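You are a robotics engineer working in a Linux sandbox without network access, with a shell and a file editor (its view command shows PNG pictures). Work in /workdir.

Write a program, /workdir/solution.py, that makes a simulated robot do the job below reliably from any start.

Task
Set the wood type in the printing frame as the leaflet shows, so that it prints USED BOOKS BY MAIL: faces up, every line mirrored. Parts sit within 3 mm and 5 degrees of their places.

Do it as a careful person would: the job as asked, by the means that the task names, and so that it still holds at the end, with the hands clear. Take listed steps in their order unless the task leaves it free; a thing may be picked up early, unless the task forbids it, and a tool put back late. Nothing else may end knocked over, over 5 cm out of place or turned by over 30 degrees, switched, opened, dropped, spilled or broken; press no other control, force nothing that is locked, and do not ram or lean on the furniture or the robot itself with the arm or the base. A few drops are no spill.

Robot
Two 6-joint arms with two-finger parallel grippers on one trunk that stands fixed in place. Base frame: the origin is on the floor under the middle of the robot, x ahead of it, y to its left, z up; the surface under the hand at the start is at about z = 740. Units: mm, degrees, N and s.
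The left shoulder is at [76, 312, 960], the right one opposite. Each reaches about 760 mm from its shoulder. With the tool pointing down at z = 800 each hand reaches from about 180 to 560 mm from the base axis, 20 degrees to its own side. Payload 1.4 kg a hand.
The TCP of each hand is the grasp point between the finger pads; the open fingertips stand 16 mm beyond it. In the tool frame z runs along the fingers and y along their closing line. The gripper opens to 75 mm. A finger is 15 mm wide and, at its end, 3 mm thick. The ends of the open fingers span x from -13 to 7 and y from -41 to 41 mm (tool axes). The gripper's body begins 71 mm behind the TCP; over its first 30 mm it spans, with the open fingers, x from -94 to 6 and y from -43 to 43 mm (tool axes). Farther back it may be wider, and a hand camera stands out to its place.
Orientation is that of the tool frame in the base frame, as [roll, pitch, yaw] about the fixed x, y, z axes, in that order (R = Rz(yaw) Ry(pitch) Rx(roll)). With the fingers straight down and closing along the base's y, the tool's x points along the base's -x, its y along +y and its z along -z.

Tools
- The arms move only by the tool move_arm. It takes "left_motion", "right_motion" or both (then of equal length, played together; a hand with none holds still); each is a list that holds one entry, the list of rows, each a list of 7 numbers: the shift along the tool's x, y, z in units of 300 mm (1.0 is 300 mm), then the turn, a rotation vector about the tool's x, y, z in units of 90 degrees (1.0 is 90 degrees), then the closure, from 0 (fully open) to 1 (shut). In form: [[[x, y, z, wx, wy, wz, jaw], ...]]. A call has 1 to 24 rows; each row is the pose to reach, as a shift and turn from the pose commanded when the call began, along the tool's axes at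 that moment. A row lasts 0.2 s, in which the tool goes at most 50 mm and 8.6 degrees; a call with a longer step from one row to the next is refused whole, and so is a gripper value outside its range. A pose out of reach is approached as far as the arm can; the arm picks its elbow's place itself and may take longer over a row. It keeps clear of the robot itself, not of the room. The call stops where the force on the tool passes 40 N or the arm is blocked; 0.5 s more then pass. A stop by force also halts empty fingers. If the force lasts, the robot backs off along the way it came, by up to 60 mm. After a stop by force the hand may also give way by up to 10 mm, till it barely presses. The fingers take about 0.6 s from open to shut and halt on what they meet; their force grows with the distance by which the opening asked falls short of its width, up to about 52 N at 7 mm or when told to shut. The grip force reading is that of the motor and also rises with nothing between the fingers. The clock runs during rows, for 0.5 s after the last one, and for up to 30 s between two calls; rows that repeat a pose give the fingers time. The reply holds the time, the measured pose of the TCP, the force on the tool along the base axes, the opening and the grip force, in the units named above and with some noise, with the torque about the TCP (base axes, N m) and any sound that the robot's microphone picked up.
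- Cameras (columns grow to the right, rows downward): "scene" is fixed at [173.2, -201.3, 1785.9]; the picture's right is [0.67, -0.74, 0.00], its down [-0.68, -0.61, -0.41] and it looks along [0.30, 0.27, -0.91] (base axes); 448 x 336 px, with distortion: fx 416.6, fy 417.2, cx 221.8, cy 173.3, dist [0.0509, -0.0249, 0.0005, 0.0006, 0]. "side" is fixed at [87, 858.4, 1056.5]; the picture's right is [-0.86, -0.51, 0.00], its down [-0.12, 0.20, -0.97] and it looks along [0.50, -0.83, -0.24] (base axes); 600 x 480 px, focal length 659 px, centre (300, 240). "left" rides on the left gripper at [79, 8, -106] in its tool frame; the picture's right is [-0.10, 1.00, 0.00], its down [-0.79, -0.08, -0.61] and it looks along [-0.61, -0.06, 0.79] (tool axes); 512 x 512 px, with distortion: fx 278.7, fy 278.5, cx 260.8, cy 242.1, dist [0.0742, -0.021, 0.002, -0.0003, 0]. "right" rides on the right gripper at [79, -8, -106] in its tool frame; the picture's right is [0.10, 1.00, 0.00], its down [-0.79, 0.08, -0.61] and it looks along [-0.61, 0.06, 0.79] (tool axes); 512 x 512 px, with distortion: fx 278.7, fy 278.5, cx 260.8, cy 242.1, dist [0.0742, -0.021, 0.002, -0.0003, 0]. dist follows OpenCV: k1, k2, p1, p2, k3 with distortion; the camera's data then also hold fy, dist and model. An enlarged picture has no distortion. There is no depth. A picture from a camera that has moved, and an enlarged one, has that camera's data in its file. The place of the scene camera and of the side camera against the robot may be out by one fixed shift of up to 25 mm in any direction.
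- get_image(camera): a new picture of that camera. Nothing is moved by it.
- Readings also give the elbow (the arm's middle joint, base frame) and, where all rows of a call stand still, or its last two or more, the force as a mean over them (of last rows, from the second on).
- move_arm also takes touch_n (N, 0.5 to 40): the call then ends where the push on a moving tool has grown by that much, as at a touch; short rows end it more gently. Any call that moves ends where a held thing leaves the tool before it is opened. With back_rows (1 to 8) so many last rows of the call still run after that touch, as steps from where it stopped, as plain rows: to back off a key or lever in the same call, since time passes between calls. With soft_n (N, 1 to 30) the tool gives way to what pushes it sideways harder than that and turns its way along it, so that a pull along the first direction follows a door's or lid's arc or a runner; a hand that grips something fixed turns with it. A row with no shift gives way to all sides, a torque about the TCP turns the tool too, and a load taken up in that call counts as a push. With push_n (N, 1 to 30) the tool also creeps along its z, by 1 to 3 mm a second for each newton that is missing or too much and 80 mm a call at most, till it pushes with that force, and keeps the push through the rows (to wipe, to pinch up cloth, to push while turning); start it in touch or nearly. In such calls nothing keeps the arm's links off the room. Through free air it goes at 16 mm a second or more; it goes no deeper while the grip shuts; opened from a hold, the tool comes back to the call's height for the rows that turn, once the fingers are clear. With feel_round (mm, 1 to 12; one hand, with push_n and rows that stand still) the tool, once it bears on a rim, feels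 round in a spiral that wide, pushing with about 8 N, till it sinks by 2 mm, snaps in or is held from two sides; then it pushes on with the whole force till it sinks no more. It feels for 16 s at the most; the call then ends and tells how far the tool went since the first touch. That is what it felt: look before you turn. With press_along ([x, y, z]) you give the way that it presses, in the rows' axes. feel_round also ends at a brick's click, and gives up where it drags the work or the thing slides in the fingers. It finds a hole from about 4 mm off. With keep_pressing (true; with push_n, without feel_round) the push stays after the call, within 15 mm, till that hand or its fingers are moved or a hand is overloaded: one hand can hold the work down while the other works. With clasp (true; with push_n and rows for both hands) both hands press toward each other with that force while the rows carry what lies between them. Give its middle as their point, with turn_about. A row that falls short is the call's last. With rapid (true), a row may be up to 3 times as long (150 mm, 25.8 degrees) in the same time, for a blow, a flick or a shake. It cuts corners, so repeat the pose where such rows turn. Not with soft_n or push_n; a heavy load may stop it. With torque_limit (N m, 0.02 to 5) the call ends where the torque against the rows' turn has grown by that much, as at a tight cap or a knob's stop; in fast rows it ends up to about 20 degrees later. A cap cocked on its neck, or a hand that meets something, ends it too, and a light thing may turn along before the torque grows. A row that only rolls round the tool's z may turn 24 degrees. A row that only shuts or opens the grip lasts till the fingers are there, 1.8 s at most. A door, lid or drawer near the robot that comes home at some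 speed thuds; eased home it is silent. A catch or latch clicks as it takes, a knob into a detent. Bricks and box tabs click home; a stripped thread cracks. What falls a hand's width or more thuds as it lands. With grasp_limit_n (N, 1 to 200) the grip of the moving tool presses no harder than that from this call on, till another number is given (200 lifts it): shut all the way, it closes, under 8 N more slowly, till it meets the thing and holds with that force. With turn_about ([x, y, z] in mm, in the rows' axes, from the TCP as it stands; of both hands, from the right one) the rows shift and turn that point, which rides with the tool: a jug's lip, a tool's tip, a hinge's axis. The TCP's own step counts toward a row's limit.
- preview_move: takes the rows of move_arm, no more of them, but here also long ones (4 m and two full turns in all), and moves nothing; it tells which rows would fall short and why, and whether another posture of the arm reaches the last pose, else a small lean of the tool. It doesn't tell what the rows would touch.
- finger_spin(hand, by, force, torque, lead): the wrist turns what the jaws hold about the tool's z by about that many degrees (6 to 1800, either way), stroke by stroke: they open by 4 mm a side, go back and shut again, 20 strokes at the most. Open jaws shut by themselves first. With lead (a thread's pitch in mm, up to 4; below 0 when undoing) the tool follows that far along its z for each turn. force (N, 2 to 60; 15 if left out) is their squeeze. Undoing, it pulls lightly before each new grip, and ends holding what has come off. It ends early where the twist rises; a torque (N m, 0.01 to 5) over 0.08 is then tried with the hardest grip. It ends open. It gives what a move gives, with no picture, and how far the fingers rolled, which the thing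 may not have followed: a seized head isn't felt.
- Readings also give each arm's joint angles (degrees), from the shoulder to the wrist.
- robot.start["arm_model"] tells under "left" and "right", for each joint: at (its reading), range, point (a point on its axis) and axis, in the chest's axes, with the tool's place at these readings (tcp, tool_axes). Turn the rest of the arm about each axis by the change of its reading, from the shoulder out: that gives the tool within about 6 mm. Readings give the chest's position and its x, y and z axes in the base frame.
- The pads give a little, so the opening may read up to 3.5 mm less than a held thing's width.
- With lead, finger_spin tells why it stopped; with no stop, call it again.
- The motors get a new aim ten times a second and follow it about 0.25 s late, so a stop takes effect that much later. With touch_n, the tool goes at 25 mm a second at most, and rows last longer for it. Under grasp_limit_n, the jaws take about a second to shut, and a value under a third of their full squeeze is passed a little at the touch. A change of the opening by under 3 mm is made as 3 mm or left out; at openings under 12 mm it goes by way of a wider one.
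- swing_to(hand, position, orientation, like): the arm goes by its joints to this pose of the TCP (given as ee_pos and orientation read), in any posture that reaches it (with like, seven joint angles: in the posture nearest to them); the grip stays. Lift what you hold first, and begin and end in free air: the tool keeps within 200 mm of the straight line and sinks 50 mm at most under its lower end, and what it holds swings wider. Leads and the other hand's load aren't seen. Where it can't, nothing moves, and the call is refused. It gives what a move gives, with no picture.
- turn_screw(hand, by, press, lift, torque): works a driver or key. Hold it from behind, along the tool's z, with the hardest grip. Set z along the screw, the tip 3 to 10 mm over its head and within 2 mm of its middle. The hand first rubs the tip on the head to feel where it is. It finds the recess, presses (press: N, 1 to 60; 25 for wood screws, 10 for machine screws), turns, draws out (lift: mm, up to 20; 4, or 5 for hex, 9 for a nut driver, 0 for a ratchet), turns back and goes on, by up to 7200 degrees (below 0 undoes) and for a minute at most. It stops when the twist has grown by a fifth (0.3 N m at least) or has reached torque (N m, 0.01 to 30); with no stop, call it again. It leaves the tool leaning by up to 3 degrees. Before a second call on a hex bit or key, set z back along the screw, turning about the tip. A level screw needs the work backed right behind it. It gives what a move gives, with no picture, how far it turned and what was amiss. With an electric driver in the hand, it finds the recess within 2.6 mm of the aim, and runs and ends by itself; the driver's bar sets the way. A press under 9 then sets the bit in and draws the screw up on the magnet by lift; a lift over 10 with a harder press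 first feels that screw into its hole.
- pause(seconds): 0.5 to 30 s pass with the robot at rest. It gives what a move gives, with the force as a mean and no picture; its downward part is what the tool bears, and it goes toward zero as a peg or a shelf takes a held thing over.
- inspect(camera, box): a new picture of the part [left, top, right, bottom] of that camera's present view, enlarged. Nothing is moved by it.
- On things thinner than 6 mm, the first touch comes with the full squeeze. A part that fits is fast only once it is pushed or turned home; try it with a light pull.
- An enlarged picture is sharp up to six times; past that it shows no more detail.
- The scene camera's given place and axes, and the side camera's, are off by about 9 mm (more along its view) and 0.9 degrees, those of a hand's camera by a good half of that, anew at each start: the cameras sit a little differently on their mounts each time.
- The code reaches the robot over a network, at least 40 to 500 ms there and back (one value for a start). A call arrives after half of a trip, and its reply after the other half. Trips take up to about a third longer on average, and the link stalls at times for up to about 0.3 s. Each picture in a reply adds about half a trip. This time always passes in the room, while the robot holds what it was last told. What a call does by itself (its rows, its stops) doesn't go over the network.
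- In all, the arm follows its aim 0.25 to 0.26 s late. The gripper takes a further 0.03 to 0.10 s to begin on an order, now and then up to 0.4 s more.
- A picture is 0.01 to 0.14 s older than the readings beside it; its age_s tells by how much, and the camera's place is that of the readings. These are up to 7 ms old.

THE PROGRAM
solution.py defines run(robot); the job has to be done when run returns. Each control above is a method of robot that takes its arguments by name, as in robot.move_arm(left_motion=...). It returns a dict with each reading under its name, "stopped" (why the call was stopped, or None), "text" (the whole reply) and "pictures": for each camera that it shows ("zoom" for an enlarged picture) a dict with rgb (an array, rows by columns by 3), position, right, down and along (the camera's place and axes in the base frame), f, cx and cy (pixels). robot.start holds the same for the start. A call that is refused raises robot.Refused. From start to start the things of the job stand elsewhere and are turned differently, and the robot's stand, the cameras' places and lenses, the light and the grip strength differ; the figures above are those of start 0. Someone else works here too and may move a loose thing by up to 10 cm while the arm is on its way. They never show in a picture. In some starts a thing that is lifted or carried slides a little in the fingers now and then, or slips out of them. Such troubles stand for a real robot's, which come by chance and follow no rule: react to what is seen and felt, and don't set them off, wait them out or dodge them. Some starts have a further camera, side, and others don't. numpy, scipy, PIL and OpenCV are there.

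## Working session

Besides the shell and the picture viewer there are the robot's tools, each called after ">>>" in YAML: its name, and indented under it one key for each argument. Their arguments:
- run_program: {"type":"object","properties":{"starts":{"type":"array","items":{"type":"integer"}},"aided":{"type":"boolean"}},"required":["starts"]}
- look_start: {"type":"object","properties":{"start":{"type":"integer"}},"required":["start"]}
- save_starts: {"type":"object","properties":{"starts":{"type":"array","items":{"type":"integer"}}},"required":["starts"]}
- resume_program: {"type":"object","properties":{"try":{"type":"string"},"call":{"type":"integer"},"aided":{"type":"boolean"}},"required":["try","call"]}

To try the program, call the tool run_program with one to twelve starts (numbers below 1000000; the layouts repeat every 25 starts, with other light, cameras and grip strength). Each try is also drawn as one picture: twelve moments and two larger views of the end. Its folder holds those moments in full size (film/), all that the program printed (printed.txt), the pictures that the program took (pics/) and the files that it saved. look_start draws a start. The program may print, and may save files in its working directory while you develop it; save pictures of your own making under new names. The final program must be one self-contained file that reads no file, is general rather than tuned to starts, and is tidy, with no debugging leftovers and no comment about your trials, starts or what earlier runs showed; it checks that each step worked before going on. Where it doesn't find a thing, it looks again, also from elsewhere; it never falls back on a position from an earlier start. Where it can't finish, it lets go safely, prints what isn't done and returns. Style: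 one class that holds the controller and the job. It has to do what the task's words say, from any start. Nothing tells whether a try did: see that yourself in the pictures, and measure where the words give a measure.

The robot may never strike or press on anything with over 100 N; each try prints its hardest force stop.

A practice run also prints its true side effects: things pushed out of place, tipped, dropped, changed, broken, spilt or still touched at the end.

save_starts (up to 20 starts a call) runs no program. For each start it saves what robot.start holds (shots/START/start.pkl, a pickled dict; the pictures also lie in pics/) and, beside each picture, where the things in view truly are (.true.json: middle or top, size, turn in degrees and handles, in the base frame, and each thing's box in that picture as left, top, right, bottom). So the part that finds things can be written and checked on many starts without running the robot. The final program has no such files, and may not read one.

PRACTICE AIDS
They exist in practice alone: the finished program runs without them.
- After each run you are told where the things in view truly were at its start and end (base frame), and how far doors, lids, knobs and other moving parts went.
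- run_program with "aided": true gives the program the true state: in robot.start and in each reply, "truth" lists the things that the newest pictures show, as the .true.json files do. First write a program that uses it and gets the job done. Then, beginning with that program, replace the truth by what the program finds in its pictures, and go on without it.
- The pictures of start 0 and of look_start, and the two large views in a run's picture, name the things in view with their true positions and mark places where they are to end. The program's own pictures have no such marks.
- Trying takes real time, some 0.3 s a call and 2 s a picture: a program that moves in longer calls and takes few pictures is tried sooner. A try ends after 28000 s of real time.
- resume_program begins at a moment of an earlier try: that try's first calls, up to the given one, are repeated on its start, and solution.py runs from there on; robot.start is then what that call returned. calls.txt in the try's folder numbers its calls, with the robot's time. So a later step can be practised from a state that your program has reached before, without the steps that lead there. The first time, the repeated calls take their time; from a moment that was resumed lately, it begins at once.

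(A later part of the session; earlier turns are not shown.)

View /workdir/tmp/show.png

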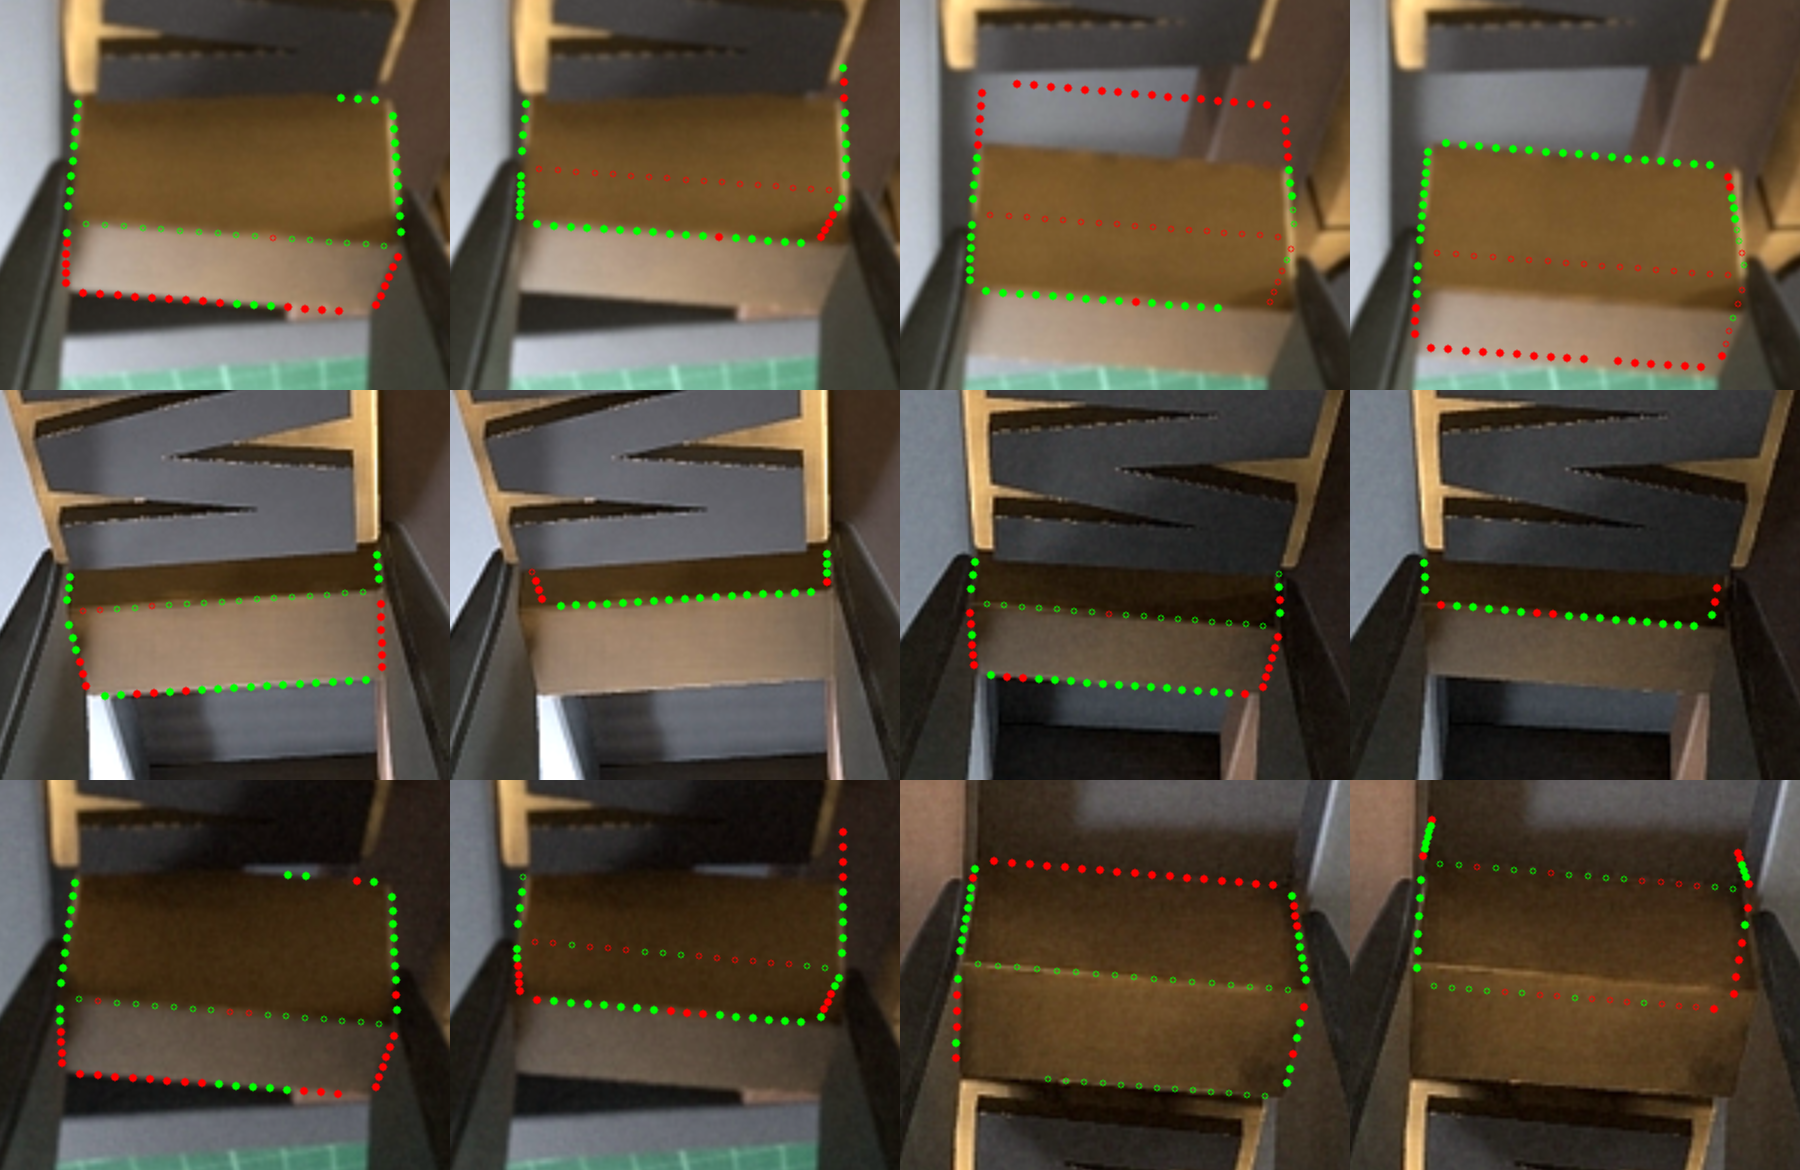

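```bash
cd /workdir && wc -l src/*.py && cat tmp/t4.py && cat tmp/t2.py && grep -n "def " src/b_vision.py
```

```text
  181 src/a_geom.py
  522 src/b_vision.py
  470 src/c_job.py
  649 src/d_blocks.py
 1822 total
exec(open('/workdir/dev/job.py').read())
import re,glob,os
np.set_printoptions(precision=1,suppress=True)
def ck_before(R,n): return max(k for k in (int(f.split('_')[-1][:-4]) for f in glob.glob(f'/workdir/runs/{R}/ck_*.pkl')) if k<=n)
tiles=[]
for R,n in [('034_start109',1096),('034_start109',1101),('032_start109',1219),('031_start84',712),('030_start59',716),('032_start104',1015)]:
    j=ckjob(R,ck_before(R,n)); v=loadview(R,n); sh=j.slots[15].shape
    fr=max((f for f in v.fits if f[0] is None),key=lambda f:f[4]); others=[NS(shape=j.frame.shape,T=fr[3])]
    F=[f for f in v.fits if f[0] is not None]
    row=[]
    for f in (F[0],max(F,key=lambda f:f[4])):
        b=NS(shape=sh,T=f[3]); e=visible_edges(v,b,others,True); uv=project(v,apply(b.T,e.points))
        way,w,plain=find_edges(v,uv,e,2); scale=v.f/norm(b.T[:3,3]-v.T[:3,3])
        ok=(abs(way)<max(1,.35*scale))*np.minimum(1,2*w/np.where(plain,.25,1))
        print(R,n,'%.2f'%f[4],'col %d %.2f plain %d %.2f'%((~plain).sum(),ok[~plain].mean(),plain.sum(),ok[plain].mean()))
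        c=project(v,middle(NS(T=F[0][3]))).astype(int); K=3
        im=cv2.resize(np.clip(v.rgb*1.4,0,255).astype(np.uint8)[...,::-1].copy(),None,fx=K,fy=K)
        for p,o,pl in zip(uv,ok,plain): cv2.circle(im,tuple(((p+.5)*K).astype(int)),3 if pl else 4,(0,255,0) if o>.5 else (0,0,255),1 if pl else -1)
        im=cv2.getRectSubPix(im,(450,390),(float(c[0]*K),float(c[1]*K))); row.append(im)
    tiles.append(np.hstack(row))
cv2.imwrite('/workdir/tmp/show.png',np.vstack([np.hstack(tiles[i:i+2]) for i in range(0,6,2)]))
exec(open('/workdir/dev/lib.py').read())
import re,glob
np.set_printoptions(precision=1,suppress=True)
for run in sorted(glob.glob('/workdir/runs/03[012]_*')):
    L=open(run+'/log.txt').read().split('\n')
    holds=[(i,int(re.match(r'\[(\d+)',l)[1]),np.array(re.search(r'hold \[(.*?)\]',l)[1].split(),float)) for i,l in enumerate(L) if re.search(r'\] +hold \[',l)]
    for k,(i,n,h) in enumerate(holds):
        if int(L[i].split()[-1])<5: continue
        try: d=pickle.load(open(f'{run}/v/{n}.pkl','rb'))
        except Exception: continue
        F=[f for f in d['fits'] if f[0] is not None]
        if not F: continue
        best=F[0]
        for f in F[1:]:
            if f[4]>best[4]+.05: best=f
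        dd=offset(F[0][3],best[3]); 
        if norm(dd[:3])>3 and best[4]>.55:
            nxt=holds[k+1] if k+1<len(holds) and not any(' pick {' in x for x in L[i:holds[k+1][0]]) else None
            print(run[-11:],n,repr(F[0][0]),'first %.2f best %.2f'%(F[0][4],best[4]),'jump %.0f'%norm(dd[:3]),h[[0,2,4]],'next',None if nxt is None else nxt[2][[0,2,4]])
4:def line_points(a, b, step, margin):
13:def make_shape(boxes, step, bevel, glyph=(), ink=INK):
35:def frame_shape():
44:def forme_shape(frame, slots):
59:def block_shape(letter, width, depth):
70:def middle(block):
74:def rise_of(shape, miss):
79:def without(items, item):
85:def distinct(items):
89:def most_unlike(features, count):
97:def finger_points(opening, sign, grow=0.0):
104:def cast(bodies, eye, directions):
133:def camera_pose(picture):
138:def make_view(picture, T, gain):
144:def project(view, points):
149:def rays(view, uv):
154:def sample(image, uv):
159:def blank_out(view, points):
164:def blank_block(view, block):
169:def chroma(rgb):
173:def white_balance(rgb):
181:def woodness(rgb):
187:def grid(centre, half, res):
192:def rectify(view, centre, half, res):
202:def visible_edges(view, body, others, held):
225:def find_edges(view, uv, edges, reach):
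254:def fit(view, shape, T, sigma, reach, others=(), held=False):
286:def best_fit(view, shape, guesses, sigma, others=(), held=False):
298:def fit_views(views, shape, T):
308:def face_match(view, block, others):
328:def match_frame(view, centre, half, yaws):
350:def silhouettes(view, level, res, size, blocks):
354:    def on_map(T, points):
372:def as_rows(images):
376:def windows(image, size):
382:def ranked(blocks, scores, res):
390:def match_blocks(view, centre, half, options):
408:def recognise(view, centre, half, options, others):
424:def wood_maps(view, centre, half, res, bodies):
436:def leaning_guesses(views, centre, half, shape):
449:def recognise_leaning(views, centre, half, shapes):
468:def odd_points(view, frame, searched):
482:def in_full_view(view, block):
489:def wood_patches(view, centre, half):
505:def fingertips(view, guesses):
```

```bash
cd /workdir && cat src/a_geom.py
```

```text
"""Sets wood type in a printing frame so that it prints USED BOOKS BY MAIL.

Lengths are in mm. A pose is a 4 x 4 matrix. The frame's x runs along its rows and its y toward
the HEAD rail; a block's x runs across its letter, its y toward the letter's top, its z to the face.
"""
from collections import Counter
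from itertools import islice, product
from types import SimpleNamespace as NS

import cv2
import numpy as np
from numpy.linalg import inv, norm
from scipy.optimize import least_squares
from scipy.spatial.transform import Rotation

# The forme as the leaflet shows it from above: each row's y, its blocks' depth, letters and widths.
LINES = [(58.6, 36, "*DESU*", (32, 27, 21, 24, 28, 32)),
         (0.0, 48, "SKOOB", (29, 33, 35, 35, 32)),
         (-58.6, 36, "LIAM YB", (22, 13, 29, 34, 15, 26, 25))]
SYMMETRIC = "*OI "
BODY_H, TYPE_H = 20.0, 23.0
FLOOR, RIM, WALL, HALF_ROW = 7.0, 19.0, 14.0, 83.0
PLAY, ROW_PLAY = 0.6, 2.0           # the room that a row leaves across and along it
TABLE = 740.0

# Mirrored outlines, in per cent of the half size of the letter.
GLYPHS = {
    "*": "0,-93 -28,-44 -89,-46 -56,0 -89,46 -28,44 0,93 28,44 89,46 56,0 89,-46 28,-44",
    "A": "-100,-100 -63,100 63,100 100,-100 29,-100 23,-68 -23,-68 -29,-100/-17,-35 17,-35 0,70",
    "B": "-68,-91 -89,-76 -100,-49 -100,-25 -92,-6 -78,5 -55,11 -83,21 -95,34 -95,64 -85,82 -64,94 "
         "-34,100 100,100 100,-100 -21,-100 -46,-97/20,-66 20,-7 -10,-8 -20,-17 -20,-52 -12,-62/"
         "20,24 20,69 -4,69 -15,63 -15,33 -5,25",
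    "D": "-78,-87 -95,-66 -100,-39 -100,61 -89,80 -68,93 -36,100 100,100 100,-100 -25,-100 -51,-97/"
         "18,-65 18,66 -12,63 -20,51 -20,-54 -12,-62",
    "E": "-100,-100 -100,-61 -1,-61 -1,-15 -90,-15 -90,23 -1,23 -1,61 -94,61 -94,100 100,100 100,-100",
    "I": "-100,-100 -100,100 100,100 100,-100",
    "K": "-100,-100 -48,8 -90,100 -13,100 23,22 23,100 100,100 100,-100 23,-100 23,-8 -20,-100",
    "L": "-100,-100 -100,-65 0,-65 0,100 100,100 100,-100",
    "M": "-100,-100 -100,100 -22,100 0,-24 22,100 100,100 100,-100 53,-100 53,38 23,-100 -23,-100 "
         "-53,38 -53,-100",
    "O": "-42,-97 -74,-87 -90,-73 -100,-50 -100,50 -90,75 -74,87 -42,97 0,100 42,97 74,87 90,75 "
         "100,50 100,-50 90,-73 74,-87 42,-97 0,-100/0,-64 14,-60 19,-50 19,50 14,60 0,64 -14,60 "
         "-19,50 -19,-50 -14,-60",
    "S": "-31,-100 -67,-91 -86,-78 -100,-55 -100,-28 -91,-15 -77,-3 11,41 21,53 11,63 -6,64 -16,56 "
         "-16,42 -96,42 -96,56 -84,78 -62,92 -23,100 23,100 62,92 85,80 97,61 97,39 75,15 -9,-27 "
         "-19,-38 -19,-58 -3,-64 14,-61 19,-53 19,-25 99,-25 98,-58 85,-79 62,-92 22,-100",
    "U": "-75,-87 -93,-70 -100,-52 -100,100 -21,100 -21,-50 -14,-61 0,-64 14,-61 21,-50 21,100 "
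         "100,100 100,-52 93,-70 75,-87 39,-97 0,-100 -39,-97",
    "Y": "-37,-100 -37,-33 -100,100 -23,100 0,35 23,100 100,100 37,-33 37,-100",
}

# Materials and their colours as log(red / green), log(blue / green).
GROUND, STEEL, BROWN, RED, WOOD, INK = range(6)
CHROMA = np.array([[-.3, -.15], [-.02, .05], [.26, -.2], [.95, -.12], [.23, -.5], [0, 0]])
PALE = np.array([.02, -.07])


# ---------------------------------------------------------------- geometry

def pose(R=np.eye(3), p=(0, 0, 0)):
    T = np.eye(4)
    T[:3, :3], T[:3, 3] = R, p
    return T


def shift(*p):
    return pose(p=p)


def rotation(vector):
    return cv2.Rodrigues(np.asarray(vector, float))[0]


def about(axis, degrees):
    return rotation(np.radians(degrees) * np.eye(3)["xyz".index(axis)])


def turn_of(T):
    return Rotation.from_matrix(T[:3, :3]).as_rotvec(degrees=True)


def yaw_of(T):
    return np.degrees(np.arctan2(T[1, 0] - T[0, 1], T[0, 0] + T[1, 1]))


def tilt_of(T):
    return np.degrees(np.arccos(np.clip(T[2, 2], -1, 1)))


def apply(T, points):
    return np.asarray(points, float) @ T[:3, :3].T + T[:3, 3]


def nudge(T, d):
    """T shifted (mm) and turned (degrees) in its own axes."""
    return T @ pose(rotation(np.radians(d[3:])), d[:3])


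def offset(A, B):
    """The nudge that takes A to B."""
    D = inv(A) @ B
    return np.r_[D[:3, 3], turn_of(D)]


def downward(yaw, tilt=0):
    """A hand's orientation: fingers down, then leaning away from the camera's side by tilt."""
    return about("z", yaw) @ np.diag([-1., 1., -1.]) @ about("y", -tilt)


def pinch_pose(R, point, height):
    """The hand's pose in orientation R with its pads over point and its fingertips down at height."""
    lowest = min((R @ [corner, 0, 16])[2] for corner in (-7, 6))
    return pose(R, np.r_[point - (R @ [-2, 0, 12])[:2], height - lowest])


def angle_about(axis, a, b):
    return np.arctan2(axis @ np.cross(a, b), a @ b - (a @ axis) * (b @ axis))


# ---------------------------------------------------------------- arm kinematics

JOINTS = [0, 1, 3, 4, 5, 6]
JOINT_MARGIN = np.array([10, 5, 35, 3, 10, 5])      # a nearly straight elbow may snap through
ELBOW_LEAST = np.radians(33)
BEAM_FRONT, BEAM_TOP = 182.0, 895.0
HAND = np.array([*product((10, -94), (-48, 48), (-71, -150)), *product((98,), (-20, 20), (-90, -125)),
                 (0, -61, -90), (0, 61, -90)])


def make_chain(model, chest):
    axes = np.array(model["axis"])[JOINTS] @ chest[:3, :3].T
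    axes /= norm(axes, axis=1, keepdims=True)
    points = apply(chest, np.array(model["point"])[JOINTS])
    tip = chest @ pose(Rotation.from_matrix(np.transpose(model["tool_axes"])).as_matrix(), model["tcp"])
    return NS(at=np.radians(model["at"])[JOINTS], limits=np.radians(model["range"])[JOINTS], axes=axes,
              points=points, tip=tip, wrist=points[4] + axes[4] * (axes[4] @ (points[5] - points[4])))


def forward(chain, q):
    """The tool's pose, and the lever (m) of the hand's weight about each joint."""
    T, axes, points = np.eye(4), [], []
    for axis, point, angle in zip(chain.axes, chain.points, q - chain.at):
        axes.append(T[:3, :3] @ axis)
        points.append(apply(T, point))
        R = rotation(axis * angle)
        T = T @ pose(R, point - R @ point)
    T = T @ chain.tip
    axes, reach = np.array(axes), apply(T, [-40, 0, -110]) - np.array(points)
    return T, (axes[:, 1] * reach[:, 0] - axes[:, 0] * reach[:, 1]) / 1000


def inverse(chain, T):
    """Joint angles for a pose of the tool, elbow up; the arm is stretched out if that is too far."""
    (swivel, pitch, _, _, lean, roll), (base, shoulder, elbow, knuckle, _, _) = chain.axes, chain.points
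    M = T @ inv(chain.tip)
    wrist = apply(M, chain.wrist) - base
    d1 = angle_about(swivel, chain.wrist - base, wrist)
    back = rotation(-swivel * d1)
    R = back @ M[:3, :3]
    now = angle_about(lean, pitch, roll)
    d5 = np.sign(now) * np.arccos(np.clip(pitch @ R @ roll, -1, 1)) - now
    d234 = angle_about(pitch, rotation(lean * d5) @ roll, R @ roll)
    d6 = angle_about(roll, lean, rotation(-lean * d5) @ rotation(-pitch * d234) @ R @ lean)
    span = back @ wrist + base + rotation(pitch * d234) @ (knuckle - chain.wrist) - shoulder
    upper, fore = elbow - shoulder, knuckle - elbow
    now = angle_about(pitch, upper, fore)
    cosine = (span @ span - upper @ upper - fore @ fore) / (2 * norm(upper) * norm(fore))
    d3 = np.sign(now) * np.arccos(np.clip(cosine, -1, 1)) - now
    d2 = angle_about(pitch, upper + rotation(pitch * d3) @ fore, span)
    return (chain.at + [d1, d2, d3, d234 - d2 - d3, d5, d6] + np.pi) % (2 * np.pi) - np.pi


def joint_error(chain, flaws, q):
    """True minus read joint angles: a fixed offset plus the sag under the hand's weight."""
    return np.radians(flaws[:6] + np.r_[0, flaws[6:9], 0, 0] * forward(chain, q)[1])


def true_pose(chain, flaws, q, T):
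    """Where something on the hand truly is that the readings put at T; the last flaws shift the whole arm."""
    return shift(*flaws[9:]) @ forward(chain, q + joint_error(chain, flaws, q))[0] @ inv(forward(chain, q)[0]) @ T
```

```bash
cd /workdir && cat src/b_vision.py
```

```text
# ---------------------------------------------------------------- models of the things

def line_points(a, b, step, margin):
    length = norm(b - a)
    count = int(round((length - 2 * margin) / step))
    if count < 1:
        count, margin = 1, 0
    along = margin + (np.arange(count) + .5) / count * (length - 2 * margin)
    return np.hstack([a + np.outer(along / length, b - a), np.tile((b - a) / length, (count, 1))])


def make_shape(boxes, step, bevel, glyph=(), ink=INK):
    """Boxes (low corner, high corner, material) and a raised letter, with points along their edges."""
    low, high = (np.array([box[k] for box in boxes], float) for k in (0, 1))
    points = []
    for (lo, hi), axis, corner in product(zip(low, high), range(3), range(4)):
        a = np.where([(corner >> ((k - axis - 1) % 3)) & 1 for k in range(3)], hi - bevel, lo + bevel)
        b = a.copy()
        a[axis], b[axis] = lo[axis], hi[axis]
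        points.append(line_points(a, b, min(step, (hi[axis] - lo[axis]) / 5), 1.2))
    face = None
    if glyph:
        face = np.zeros((501, 501), np.uint8)
        cv2.fillPoly(face, [np.round((g * 10 + 250) * 16).astype(np.int32) for g in glyph], ink, shift=4)
        for outline, z in product(glyph, (BODY_H, TYPE_H)):
            points += [line_points(np.r_[a, z], np.r_[b, z], step, .3)
                       for a, b in zip(outline, np.roll(outline, -1, 0))]
    points = np.vstack(points)
    return NS(low=low, high=high, stuff=np.array([box[2] for box in boxes]), glyph=glyph, face=face, foot=0,
              corners=np.array(list(product(*zip(low.min(0), high.max(0))))),
              points=points[:, :3], tangents=points[:, 3:])


def frame_shape():
    x, y, inner = HALF_ROW + WALL, 91, 77
    boxes = [((-x, -y, 4), (x, y, FLOOR), STEEL),
             ((-x, -y, FLOOR), (-HALF_ROW, y, RIM), STEEL), ((HALF_ROW, -y, FLOOR), (x, y, RIM), STEEL)]
    for near, far, stuff in ((-y, -inner, STEEL), (-40.3, -24.3, BROWN), (24.3, 40.3, BROWN), (inner, y, RED)):
        boxes.append(((-HALF_ROW, near, FLOOR), (HALF_ROW, far, RIM), stuff))
    return make_shape(boxes, 4, .15)


def forme_shape(frame, slots):
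    """The frame and the blocks that are set in it as one shape."""
    forme = NS(**vars(frame))
    forme.face, forme.foot = np.zeros((2001, 2001), np.uint8), FLOOR
    for slot in slots:
        if slot.seat is not None:
            place = slot.seat[:3, 3]
            for name, moved in (("low", place), ("high", place), ("points", place), ("tangents", 0), ("stuff", 0)):
                setattr(forme, name, np.concatenate([getattr(forme, name), getattr(slot.shape, name) + moved]))
            if slot.shape.glyph:
                column, row = np.round(place[:2] * 10 + 750).astype(int)
                forme.face[row:row + 501, column:column + 501] |= slot.shape.face
    return forme


def block_shape(letter, width, depth):
    size = np.array([width - 4, depth - 5]) / 200
    glyph = [np.array([point.split(",") for point in outline.split()], float) * size
             for outline in GLYPHS.get(letter, "").split("/") if outline]
    box = ((-width / 2, -depth / 2, 0), (width / 2, depth / 2, BODY_H), WOOD)
    shape = make_shape([box], 2, .2, glyph, RED if letter == "*" else INK)
    shape.letter, shape.width, shape.depth = letter, width, depth
    shape.name = {"*": "star", " ": "blank"}.get(letter, ("large " if depth > 40 else "") + letter)
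    return shape


def middle(block):
    return apply(block.T, [0, 0, BODY_H / 2])


def rise_of(shape, miss):
    """How far a block's foot stands above the floor at most, when it is off its place by miss."""
    return np.inf if miss is None else apply(nudge(np.eye(4), miss), shape.corners[::2])[:, 2].max()


def without(items, item):
    """The list without the first occurrence of that very item."""
    k = next((k for k, other in enumerate(items) if other is item), len(items))
    return items[:k] + items[k + 1:]


def distinct(items):
    return list({id(item): item for item in items}.values())


def most_unlike(features, count):
    """The numbers of count rows that differ as much as can be, the first row among them."""
    chosen = [0]
    while len(chosen) < count:
        chosen.append(int(norm(features[:, None] - features[chosen], axis=2).min(1).argmax()))
    return chosen


def finger_points(opening, sign, grow=0.0):
    """The corners of one finger in the tool's axes."""
    section = [*product((6, -7), (0, 4), (16,)), *product((6, -80), (0, 28), (-60,))]
    return np.array([(x + grow * np.sign(x), sign * (opening / 2 + y + (grow if y else -grow)), z + grow)
                     for x, y, z in section])


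def cast(bodies, eye, directions):
    """Distance, material and face of the first surface that each ray meets."""
    count = len(directions)
    best, stuff, face = np.full(count, np.inf), np.full(count, GROUND), np.zeros(count, int)
    for k, body in enumerate(bodies):
        shape, R = body.shape, body.T[:3, :3]
        start, way = (eye - body.T[:3, 3]) @ R, directions @ R
        way = np.where(np.abs(way) < 1e-9, 1e-9, way)
        a, b = (shape.low - start) / way[:, None], (shape.high - start) / way[:, None]
        near = np.minimum(a, b)
        t = near.max(2)
        t[(t > np.maximum(a, b).min(2)) | (t < 0)] = np.inf
        rows, box = np.arange(count), t.argmin(1)
        hit = t[rows, box] < best
        best[hit], stuff[hit] = t[rows, box][hit], shape.stuff[box][hit]
        face[hit] = (near[rows, box].argmax(1) + 3 * box + 30 * k + 1)[hit]
        if shape.face is not None:
            half = len(shape.face) // 2
            t = (shape.foot + np.linspace(TYPE_H, BODY_H, 9) - start[2]) / way[:, 2:]
            cell = np.clip(np.round((start[:2] + t[..., None] * way[:, None, :2]) * 10 + half), 0, 2 * half).astype(int)
            ink = shape.face[cell[..., 1], cell[..., 0]]
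            t = np.where((ink > 0) & (t > 0), t, np.inf).min(1)
            hit = t <= np.minimum(best + 1e-6, 1e9)
            best[hit], stuff[hit], face[hit] = t[hit], ink.max(1)[hit], -1
    return best, stuff, face


# ---------------------------------------------------------------- pictures

def camera_pose(picture):
    axes = np.transpose([picture["right"], picture["down"], picture["along"]])
    return pose(Rotation.from_matrix(axes).as_matrix(), picture["position"])


def make_view(picture, T, gain):
    rgb = (np.asarray(picture["rgb"]) * gain).astype(np.float32)
    return NS(rgb=rgb, T=T, f=float(picture["f"]), c=np.array([picture["cx"], picture["cy"]]) - .5,
              free=np.ones(rgb.shape[:2], np.float32))


def project(view, points):
    C = apply(inv(view.T), points)
    return C[..., :2] / np.maximum(C[..., 2:], 1e-3) * view.f + view.c


def rays(view, uv):
    way = np.concatenate([(uv - view.c) / view.f, np.ones(uv.shape[:-1] + (1,))], -1) @ view.T[:3, :3].T
    return way / norm(way, axis=-1, keepdims=True)


def sample(image, uv):
    uv = uv.astype(np.float32)
    return cv2.remap(image, uv[..., 0], uv[..., 1], cv2.INTER_LINEAR, borderMode=cv2.BORDER_CONSTANT)


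def blank_out(view, points):
    hull = cv2.convexHull(np.clip(project(view, points), -1e4, 1e4).astype(np.int32))
    cv2.fillConvexPoly(view.free, hull, 0)


def blank_block(view, block):
    corners = block.shape.corners
    blank_out(view, apply(block.T, corners + np.sign(corners - [0, 0, 1]) * [2, 2, 3]))


def chroma(rgb):
    return np.log((rgb[..., ::2] + 4) / (rgb[..., 1:2] + 4))


def white_balance(rgb):
    """Gains that give the picture's bright parts the colour of the pale table."""
    pixels = np.asarray(rgb, np.float32).reshape(-1, 3)
    pixels = pixels[pixels.max(1) < 250]
    cast_off = np.median(chroma(pixels[pixels[:, 1] >= np.percentile(pixels[:, 1], 70)]), 0) - PALE
    return np.exp(-np.insert(np.clip(cast_off, -.25, .25), 1, 0))


def woodness(rgb):
    """1 on bare wood, 0 on ink, steel, trays and table."""
    red, blue = np.moveaxis(chroma(rgb), -1, 0)
    return np.clip(np.minimum.reduce([(-blue - .12) / .25, (red + .15) / .17, (.75 - red) / .2]), 0, 1)


def grid(centre, half, res):
    x, y = np.meshgrid(*[np.arange(-int(half / res), int(half / res) + 1) * res] * 2)
    return np.stack([x, y, 0 * x], -1) + centre


def rectify(view, centre, half, res):
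    """The picture as a level map about centre, and where that map is valid."""
    uv = project(view, grid(centre, half, res))
    pixels = view.f * res / norm(centre - view.T[:3, 3])
    image = cv2.GaussianBlur(view.rgb, (0, 0), pixels / 2.5) if pixels > 1.3 else view.rgb
    return sample(image, uv), sample(view.free, uv) > .99


# ---------------------------------------------------------------- fitting a model's edges

def visible_edges(view, body, others, held):
    """The model's edge points that show cleanly, with the materials on their two sides."""
    points, eye = body.shape.points, view.T[:3, 3]
    uv = project(view, apply(body.T, points))
    distance = norm(apply(body.T, points) - eye, axis=1)
    tangent = project(view, apply(body.T, points + .1 * body.shape.tangents)) - uv
    size = norm(tangent, axis=1)
    normal = tangent[:, ::-1] * [1, -1] / np.maximum(size, 1e-9)[:, None]
    keep = (uv > 4).all(1) & (uv < np.array(view.free.shape[::-1]) - 5).all(1) & (size > .025 * view.f / distance)
    if not held:
        keep &= sample(view.free, uv[None])[0] > .99
    i = np.flatnonzero(keep)
    near = .45 * view.f / distance[i]
    far = np.maximum(2.2, near * 1.5)
    probes = uv[i] + np.stack([-far, -near, 0 * near, near, far])[..., None] * normal[i]
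    depth, stuff, face = (a.reshape(5, -1) for a in cast([body, *others], eye, rays(view, probes).reshape(-1, 3)))
    clean = (depth[2] > distance[i] - 1.3) & (stuff[0] == stuff[1]) & (stuff[3] == stuff[4]) & (face[1] != face[3])
    clean &= (stuff[1] != stuff[3]) | ((face[0] == face[1]) & (face[3] == face[4]))
    before, after = stuff[1][clean], stuff[3][clean]
    return NS(points=points[i[clean]], normal=normal[i[clean]],
              change=CHROMA[after] - CHROMA[before], wood_side=1 * (after == WOOD) - (before == WOOD))


def find_edges(view, uv, edges, reach):
    """For each point, the way along its normal to the picture's best matching edge, and a weight."""
    step = max(.5, reach / 12)
    count = int(np.ceil(reach / step)) + 4
    ticks = np.arange(-count, count + 1) * step
    normal = edges.normal[:, None]
    line = uv[:, None] + ticks[:, None] * normal
    along = step * normal[..., ::-1] * [1, -1]
    profile = cv2.blur(np.mean([sample(view.rgb, line + k * along) for k in (-3, -1.5, 0, 1.5, 3)], 0), (3, 1))
    slope = norm(profile[:, 5:-3] - profile[:, 3:-5], axis=2) / 2
    power = (edges.change ** 2).sum(1)
    plain = (power < .12) & (edges.wood_side == 0)
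    seen = chroma(profile[:, 8:]) - chroma(profile[:, :-8])
    match = (seen * edges.change[:, None]).sum(2) / np.maximum(power, 1e-3)[:, None] * 1.6
    wood, light, side = woodness(profile), np.log(profile[..., 1] + 4), edges.wood_side[:, None]
    brighter = (light[:, 8:] - light[:, :-8]) * side / .6
    match = np.maximum.reduce([np.clip(match, 0, 1) ** 2, np.clip((wood[:, 8:] - wood[:, :-8]) * side * 1.3, 0, 1) ** 2,
                               np.clip(brighter, 0, 1) ** 2 * np.where(side > 0, wood[:, 8:], wood[:, :-8])])
    match[plain] = 1
    ticks = ticks[4:-4]
    score = np.sqrt(slope / (profile[:, 4:-4].mean(2) + 25)) * match * np.exp(-.5 * (ticks / reach) ** 2)
    score[:, 1:-1] *= (slope[:, 1:-1] >= slope[:, 2:]) & (slope[:, 1:-1] >= slope[:, :-2])
    rows, peak = np.arange(len(uv)), score[:, 1:-1].argmax(1) + 1
    before, top, after = (slope[rows, peak + k] for k in (-1, 0, 1))
    way = ticks[peak] + step * np.clip(.5 * (before - after) / np.minimum(before - 2 * top + after, -1e-6), -1, 1)
    weight = np.clip(score[rows, peak] / .25, 0, 1) ** 2 * np.where(plain, .25 if reach < 4 else .02, 1)
    return way, weight, plain


def fit(view, shape, T, sigma, reach, others=(), held=False):
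    """Move a model from T till its edges lie on the picture's.

    sigma tells how far T may be off (mm, degrees), reach how far (mm) edges are sought. The score is the
    share of the coloured edges that were found where the model has them.
    """
    prior = np.diag(1 / np.square(sigma, dtype=float))
    body = NS(shape=shape, T=T.copy(), score=0., info=prior)
    scale = view.f / norm(T[:3, 3] - view.T[:3, 3])
    reach = max(2., reach * scale)
    for window in [*np.geomspace(reach, 2, 2 + int(2 * np.log2(reach / 2))), 2]:
        edges = visible_edges(view, body, others, held)
        if len(edges.points) < 10:
            return body
        normal = edges.normal
        uv = project(view, apply(body.T, edges.points))
        way, weight, plain = find_edges(view, uv, edges, window)
        goal = (uv * normal).sum(1) + way
        for spread in window / np.arange(1, 5):
            C = apply(inv(view.T) @ body.T, edges.points)
            miss = goal - (project(view, apply(body.T, edges.points)) * normal).sum(1)
            pull = np.c_[normal, -(normal * C[:, :2]).sum(1) / C[:, 2]] * (view.f / C[:, 2:])
            pull = pull @ view.T[:3, :3].T @ body.T[:3, :3]
            J = np.c_[pull, np.radians(np.cross(edges.points, pull))]
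            w = weight / (1 + (miss / spread) ** 2) ** 2 / (2 * spread) ** 2
            body.info = J.T @ (J * w[:, None]) + prior
            body.T = nudge(body.T, np.linalg.solve(body.info, J.T @ (w * miss) - prior @ offset(T, body.T)))
    found = (np.abs(miss) < max(1, .35 * scale)) * np.minimum(1, 2 * weight)
    body.score = found[~plain].sum() / max(8, (~plain).sum())
    return body


def best_fit(view, shape, guesses, sigma, others=(), held=False):
    """Fit from one (pose, reach) guess after another till one fits well. Later ones have to be clearly better."""
    best = None
    for T, reach in guesses:
        found = fit(view, shape, T, sigma, reach, others, held)
        if best is None or found.score > best.score + .05:
            best = found
        if best.score > .85:
            break
    return best


def fit_views(views, shape, T):
    """Fit a block to several pictures at once. Its score falls where they place it differently."""
    for reach in (5, 3, 2):
        fits = [fit(view, shape, T, [2 * reach] * 6, reach, view.bodies) for view in views]
        weights = [inv(4 * inv(found.info) + 2 * np.eye(6)) * (found.score + .1) for found in fits]
        T = nudge(T, np.linalg.solve(sum(weights), sum(w @ offset(T, found.T) for w, found in zip(weights, fits))))
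    doubts = [offset(T, found.T) @ w @ offset(T, found.T) for w, found in zip(weights, fits)]
    return NS(shape=shape, T=T, score=np.mean([found.score / (1 + doubt / 40) for found, doubt in zip(fits, doubts)]))


def face_match(view, block, others):
    """How well the wood and the ink on a block's face show where they should, from 0 to 1."""
    low, high = block.shape.low[0] + .8, block.shape.high[0] - .8
    x, y = np.meshgrid(np.linspace(low[0], high[0], 24), np.linspace(low[1], high[1], 24))
    points = apply(block.T, np.c_[x.ravel(), y.ravel(), np.full(x.size, BODY_H)])
    uv = project(view, points)
    depth, stuff, _ = cast([block, *others], view.T[:3, 3], rays(view, uv))
    shown = (sample(view.free, uv[None])[0] > .99) & (depth > norm(points - view.T[:3, 3], axis=1) - 6)
    wood = woodness(sample(view.rgb, uv[None])[0])
    shares = [share[shown & part] for share, part in ((wood, stuff == WOOD), (1 - wood, stuff != WOOD))]
    return min([share.mean() for share in shares if len(share) > 40], default=0)


# ---------------------------------------------------------------- finding things

ANY_WAY = [about("z", yaw) @ about("x", tilt) @ about("z", spin)
           for tilt in range(0, 181, 18) for yaw in range(0, 360, 12)
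           for spin in np.linspace(0, 360, max(1, 4 * round(5 * np.sin(np.radians(tilt)))), endpoint=False)]


def match_frame(view, centre, half, yaws):
    """The likeliest poses of the frame about centre, by its red rail and brown reglets."""
    res = 2.5
    image, valid = rectify(view, centre + [0, 0, RIM - 2], half + 140, res)
    redness = np.where(valid, np.clip(chroma(image)[..., 0], -.15, .7) * (1 - woodness(image)), 0).astype(np.float32)
    found = []
    for yaw in yaws:
        u, v, _ = np.moveaxis(grid(0, 141, res) @ about("z", yaw), -1, 0)
        inside = (np.abs(u) < HALF_ROW + WALL) & (np.abs(v) < 97)
        template = (np.abs(u) < HALF_ROW) * (.7 * (np.abs(v - 84) < 7) + .33 * (np.abs(np.abs(v) - 32.3) < 8))
        template = (template - template[inside].mean()) * inside
        scores = cv2.matchTemplate(redness, template.astype(np.float32), cv2.TM_CCORR)
        for row, column in np.argwhere(scores >= cv2.dilate(scores, np.ones((17, 17)))):
            place = centre + np.r_[(np.array([column, row]) - len(scores) // 2) * res, 0]
            found.append((scores[row, column], pose(about("z", yaw), place)))
    unlike = []
    for _, T in sorted(found, key=lambda item: -item[0])[:60]:
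        if all(norm(offset(T, other) * [.5, 1, 1, 2, 2, 2]) > 25 for other in unlike):
            unlike.append(T)
    return unlike


def silhouettes(view, level, res, size, blocks):
    """Each block's outline and its bare wood, on level maps that reach size cells about level."""
    eye, side = view.T[:3, 3], 2 * size + 1

    def on_map(T, points):
        way = apply(T, points) - eye
        spot = (eye + way * ((level[2] - eye[2]) / way[:, 2:]) - level)[:, :2] / res + size
        return np.round((spot * 2 + .5) * 16).astype(np.int32)

    outlines, woods = [], []
    for block in blocks:
        canvas = np.zeros((2 * side, 2 * side), np.uint8)
        cv2.fillConvexPoly(canvas, cv2.convexHull(on_map(block.T, block.shape.corners)), 255, shift=4)
        outlines.append(cv2.resize(canvas, (side, side), interpolation=cv2.INTER_AREA))
        if block.shape.glyph and block.T[:3, 2] @ (eye - block.T[:3, 3]) > BODY_H * 2:
            for z in (BODY_H + 1, TYPE_H):
                letter = [on_map(block.T, np.c_[g, np.full(len(g), z)]) for g in block.shape.glyph]
                cv2.fillPoly(canvas, letter, 0, shift=4)
        woods.append(cv2.resize(canvas, (side, side), interpolation=cv2.INTER_AREA))
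    return outlines, woods


def as_rows(images):
    return np.array(images, np.float32).reshape(len(images), -1)


def windows(image, size):
    """Each square of an image that reaches size cells about its middle, as a row."""
    side = 2 * size + 1
    return np.lib.stride_tricks.sliding_window_view(image.astype(np.float32), (side, side)).reshape(-1, side * side)


def ranked(blocks, scores, res):
    """The blocks, each shifted to its best window, the best first."""
    side = round(scores.shape[1] ** .5)
    for k in np.argsort(-scores.max(1)):
        row, column = np.array(divmod(scores[k].argmax(), side)) - side // 2
        yield NS(shape=blocks[k].shape, score=scores[k].max(), T=shift(column * res, row * res, 0) @ blocks[k].T)


def match_blocks(view, centre, half, options):
    """Rank (shape, orientation) options for a block that rests near centre by the pattern of its wood."""
    res, size, level = 1.25, 34, centre + [0, 0, BODY_H]
    image, valid = rectify(view, level, half + (size + .5) * res, res)
    patches = windows(np.where(valid, woodness(image), .15), size)
    blocks = [NS(shape=shape, T=pose(R, centre - R @ [0, 0, BODY_H / 2])) for shape, R in options]
    for block in blocks:
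        block.T[2, 3] += centre[2] - apply(block.T, block.shape.corners)[:, 2].min()
    outlines, woods = silhouettes(view, level, res, size, blocks)
    masks = as_rows([cv2.dilate(outline, np.ones((7, 7))) > 127 for outline in outlines])
    templates = as_rows([cv2.blur(wood, (3, 3)) for wood in woods])
    areas = masks.sum(1, keepdims=True)
    templates = (templates - (templates * masks).sum(1, keepdims=True) / areas) * masks
    spread = masks @ (patches ** 2).T - (masks @ patches.T) ** 2 / areas
    scores = templates @ patches.T / norm(templates, axis=1, keepdims=True) / np.sqrt(np.maximum(spread, .02 * areas))
    return list(ranked(blocks, scores, res))


def recognise(view, centre, half, options, others):
    """The block that best explains the picture near centre, or None."""
    tried = []
    guesses = match_blocks(view, centre, half, options)
    for guess in guesses:
        if len(tried) == 4 or guess.score < max(.4, guesses[0].score - .12):
            break
        if any(b.shape is guess.shape and norm(offset(b.T, guess.T)[3:]) < 25 for b in tried):
            continue
        block = fit(view, guess.shape, guess.T, [8, 8, 5, 2, 2, 10], 3, others)
        block.rank = block.score + guess.score
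        tried.append(block)
    best = max(tried, key=lambda b: b.rank, default=None)
    return best if best and best.score > .6 else None


def wood_maps(view, centre, half, res, bodies):
    """Level maps about centre: wood (1) or none (-1) in the picture, and where the bodies would show wood.

    A brown reglet in the shade can pass for wood, so what shows there counts less.
    """
    image, valid = rectify(view, centre, half, res)
    way = grid(centre, half, res).reshape(-1, 3) - view.T[:3, 3]
    stuff = cast(bodies, view.T[:3, 3], way / norm(way, axis=1, keepdims=True))[1].reshape(valid.shape)
    seen = np.minimum(2 * woodness(image) - 1, np.where(stuff == BROWN, .35, 1))
    return seen * valid, (stuff == WOOD).astype(np.float32)


def leaning_guesses(views, centre, half, shape):
    """Poses of a block that lies any way up near centre, ranked by how much of the unknown wood they explain."""
    res, size, rises = 2.5, 16, range(-16, 25, 8)
    blocks = [NS(shape=shape, T=pose(R, centre - R @ [0, 0, BODY_H / 2])) for R in ANY_WAY]
    scores = 0
    for view in views:
        maps = [wood_maps(view, centre + [0, 0, rise], half + (size + .5) * res, res, view.bodies) for rise in rises]
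        drawn = np.hstack([as_rows(images) for images in silhouettes(view, centre, res, size, blocks)])
        scores += np.vstack([drawn @ np.hstack([windows(-seen * expected, size), windows(seen, size)]).T
                             for seen, expected in maps])
    return ranked([NS(shape=shape, T=shift(0, 0, rise) @ block.T) for rise in rises for block in blocks], scores, res)


def recognise_leaning(views, centre, half, shapes):
    """The block, lying any way up near centre, that best explains what the views' known bodies do not. Or None."""
    maps = [wood_maps(view, centre, half + 40, 1, view.bodies) for view in views]
    found = []
    for shape in shapes:
        tried = []
        for guess in islice(leaning_guesses(views, centre, half, shape), 400):
            if len(tried) < 10 and all(norm(offset(other, guess.T)[3:]) > 25 for other in tried):
                tried.append(guess.T)
                block = fit_views(views, shape, guess.T)
                gains = np.array([(wood_maps(view, centre, half + 40, 1, [*view.bodies, block])[1] - expected) * seen
                                  for view, (seen, expected) in zip(views, maps)]) / len(views)
                block.gain = gains.sum()
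                if block.score > .4 and block.gain > max(120, .4 * np.abs(gains).sum()):
                    found.append(block)
    most = max((block.gain for block in found), default=0)
    return max(found, key=lambda block: block.score + block.gain / most, default=None)


def odd_points(view, frame, searched):
    """The three places on the frame where the picture differs most from the model. Those searched count less."""
    level = frame.T[:3, 3] + [0, 0, RIM + 8]
    seen, expected = wood_maps(view, level, 140, 1.5, [frame])
    odd = cv2.erode(np.clip(seen * (1 - 2 * expected), 0, 1).astype(np.float32), np.ones((2, 2)))
    odd, places, chosen = cv2.GaussianBlur(odd, (0, 0), 8).ravel(), grid(level, 140, 1.5).reshape(-1, 3), []
    for point in searched:
        odd[norm((places - point)[:, :2], axis=1) < 30] /= 4
    while len(chosen) < 3:
        chosen.append(places[odd.argmax()])
        odd[norm(places - chosen[-1], axis=1) < 32] = -1
    return chosen


def in_full_view(view, block):
    """Whether a block shows whole, and from high enough up for its letter to be read."""
    way = view.T[:3, 3] - middle(block)
    shown = sample(view.free, project(view, apply(block.T, block.shape.points))[None])
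    return way[2] > .6 * norm(way) and shown.mean() > .85


def wood_patches(view, centre, half):
    """The middles of the patches of wood in a picture that are about the size of a block."""
    res = 1.5
    image, valid = rectify(view, centre + [0, 0, BODY_H - 4], half, res)
    mask = cv2.morphologyEx(((woodness(image) > .6) & valid).astype(np.uint8), cv2.MORPH_CLOSE, np.ones((5, 5)))
    _, _, stats, _ = cv2.connectedComponentsWithStats(mask)
    middles = []
    for x, y, w, h, area in stats[1:]:
        if area * res ** 2 > 80 and 12 < max(w, h) * res < 150:
            columns, rows = (int(np.ceil(extent * res / 75)) for extent in (w, h))
            for i, j in product(range(columns), range(rows)):
                cell = np.array([x + w * (i + .5) / columns, y + h * (j + .5) / rows]) - len(mask) / 2
                middles.append(centre + np.r_[cell * res, 0])
    return middles


def fingertips(view, guesses):
    """The pixels of the two dark fingertips against a bright ground, or None."""
    grey = cv2.GaussianBlur(view.rgb.mean(2), (0, 0), .8)
    scale = view.f / 150
    tips = []
    for u, v in guesses:
        left, right = (int(np.clip(u + k * 11 * scale, 0, grey.shape[1])) for k in (-1, 1))
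        top, bottom = (int(np.clip(v + k * scale, 0, grey.shape[0])) for k in (-14, 18))
        patch = grey[top:bottom, left:right]
        dark, bright = np.percentile(patch[-3:], 5), np.median(patch[:10])
        _, labels = cv2.connectedComponents((patch < (dark + bright) / 2).astype(np.uint8))
        finger = labels == labels[-1, patch[-1].argmin()]
        row = np.flatnonzero(finger.any(1))[0]
        if bright < 1.7 * dark or row < 3 or row > len(patch) - 8:
            return None
        tips.append([left + np.argwhere(finger[row:row + int(.6 * scale) + 1])[:, 1].mean(), top + row - .5])
    return np.array(tips)
```

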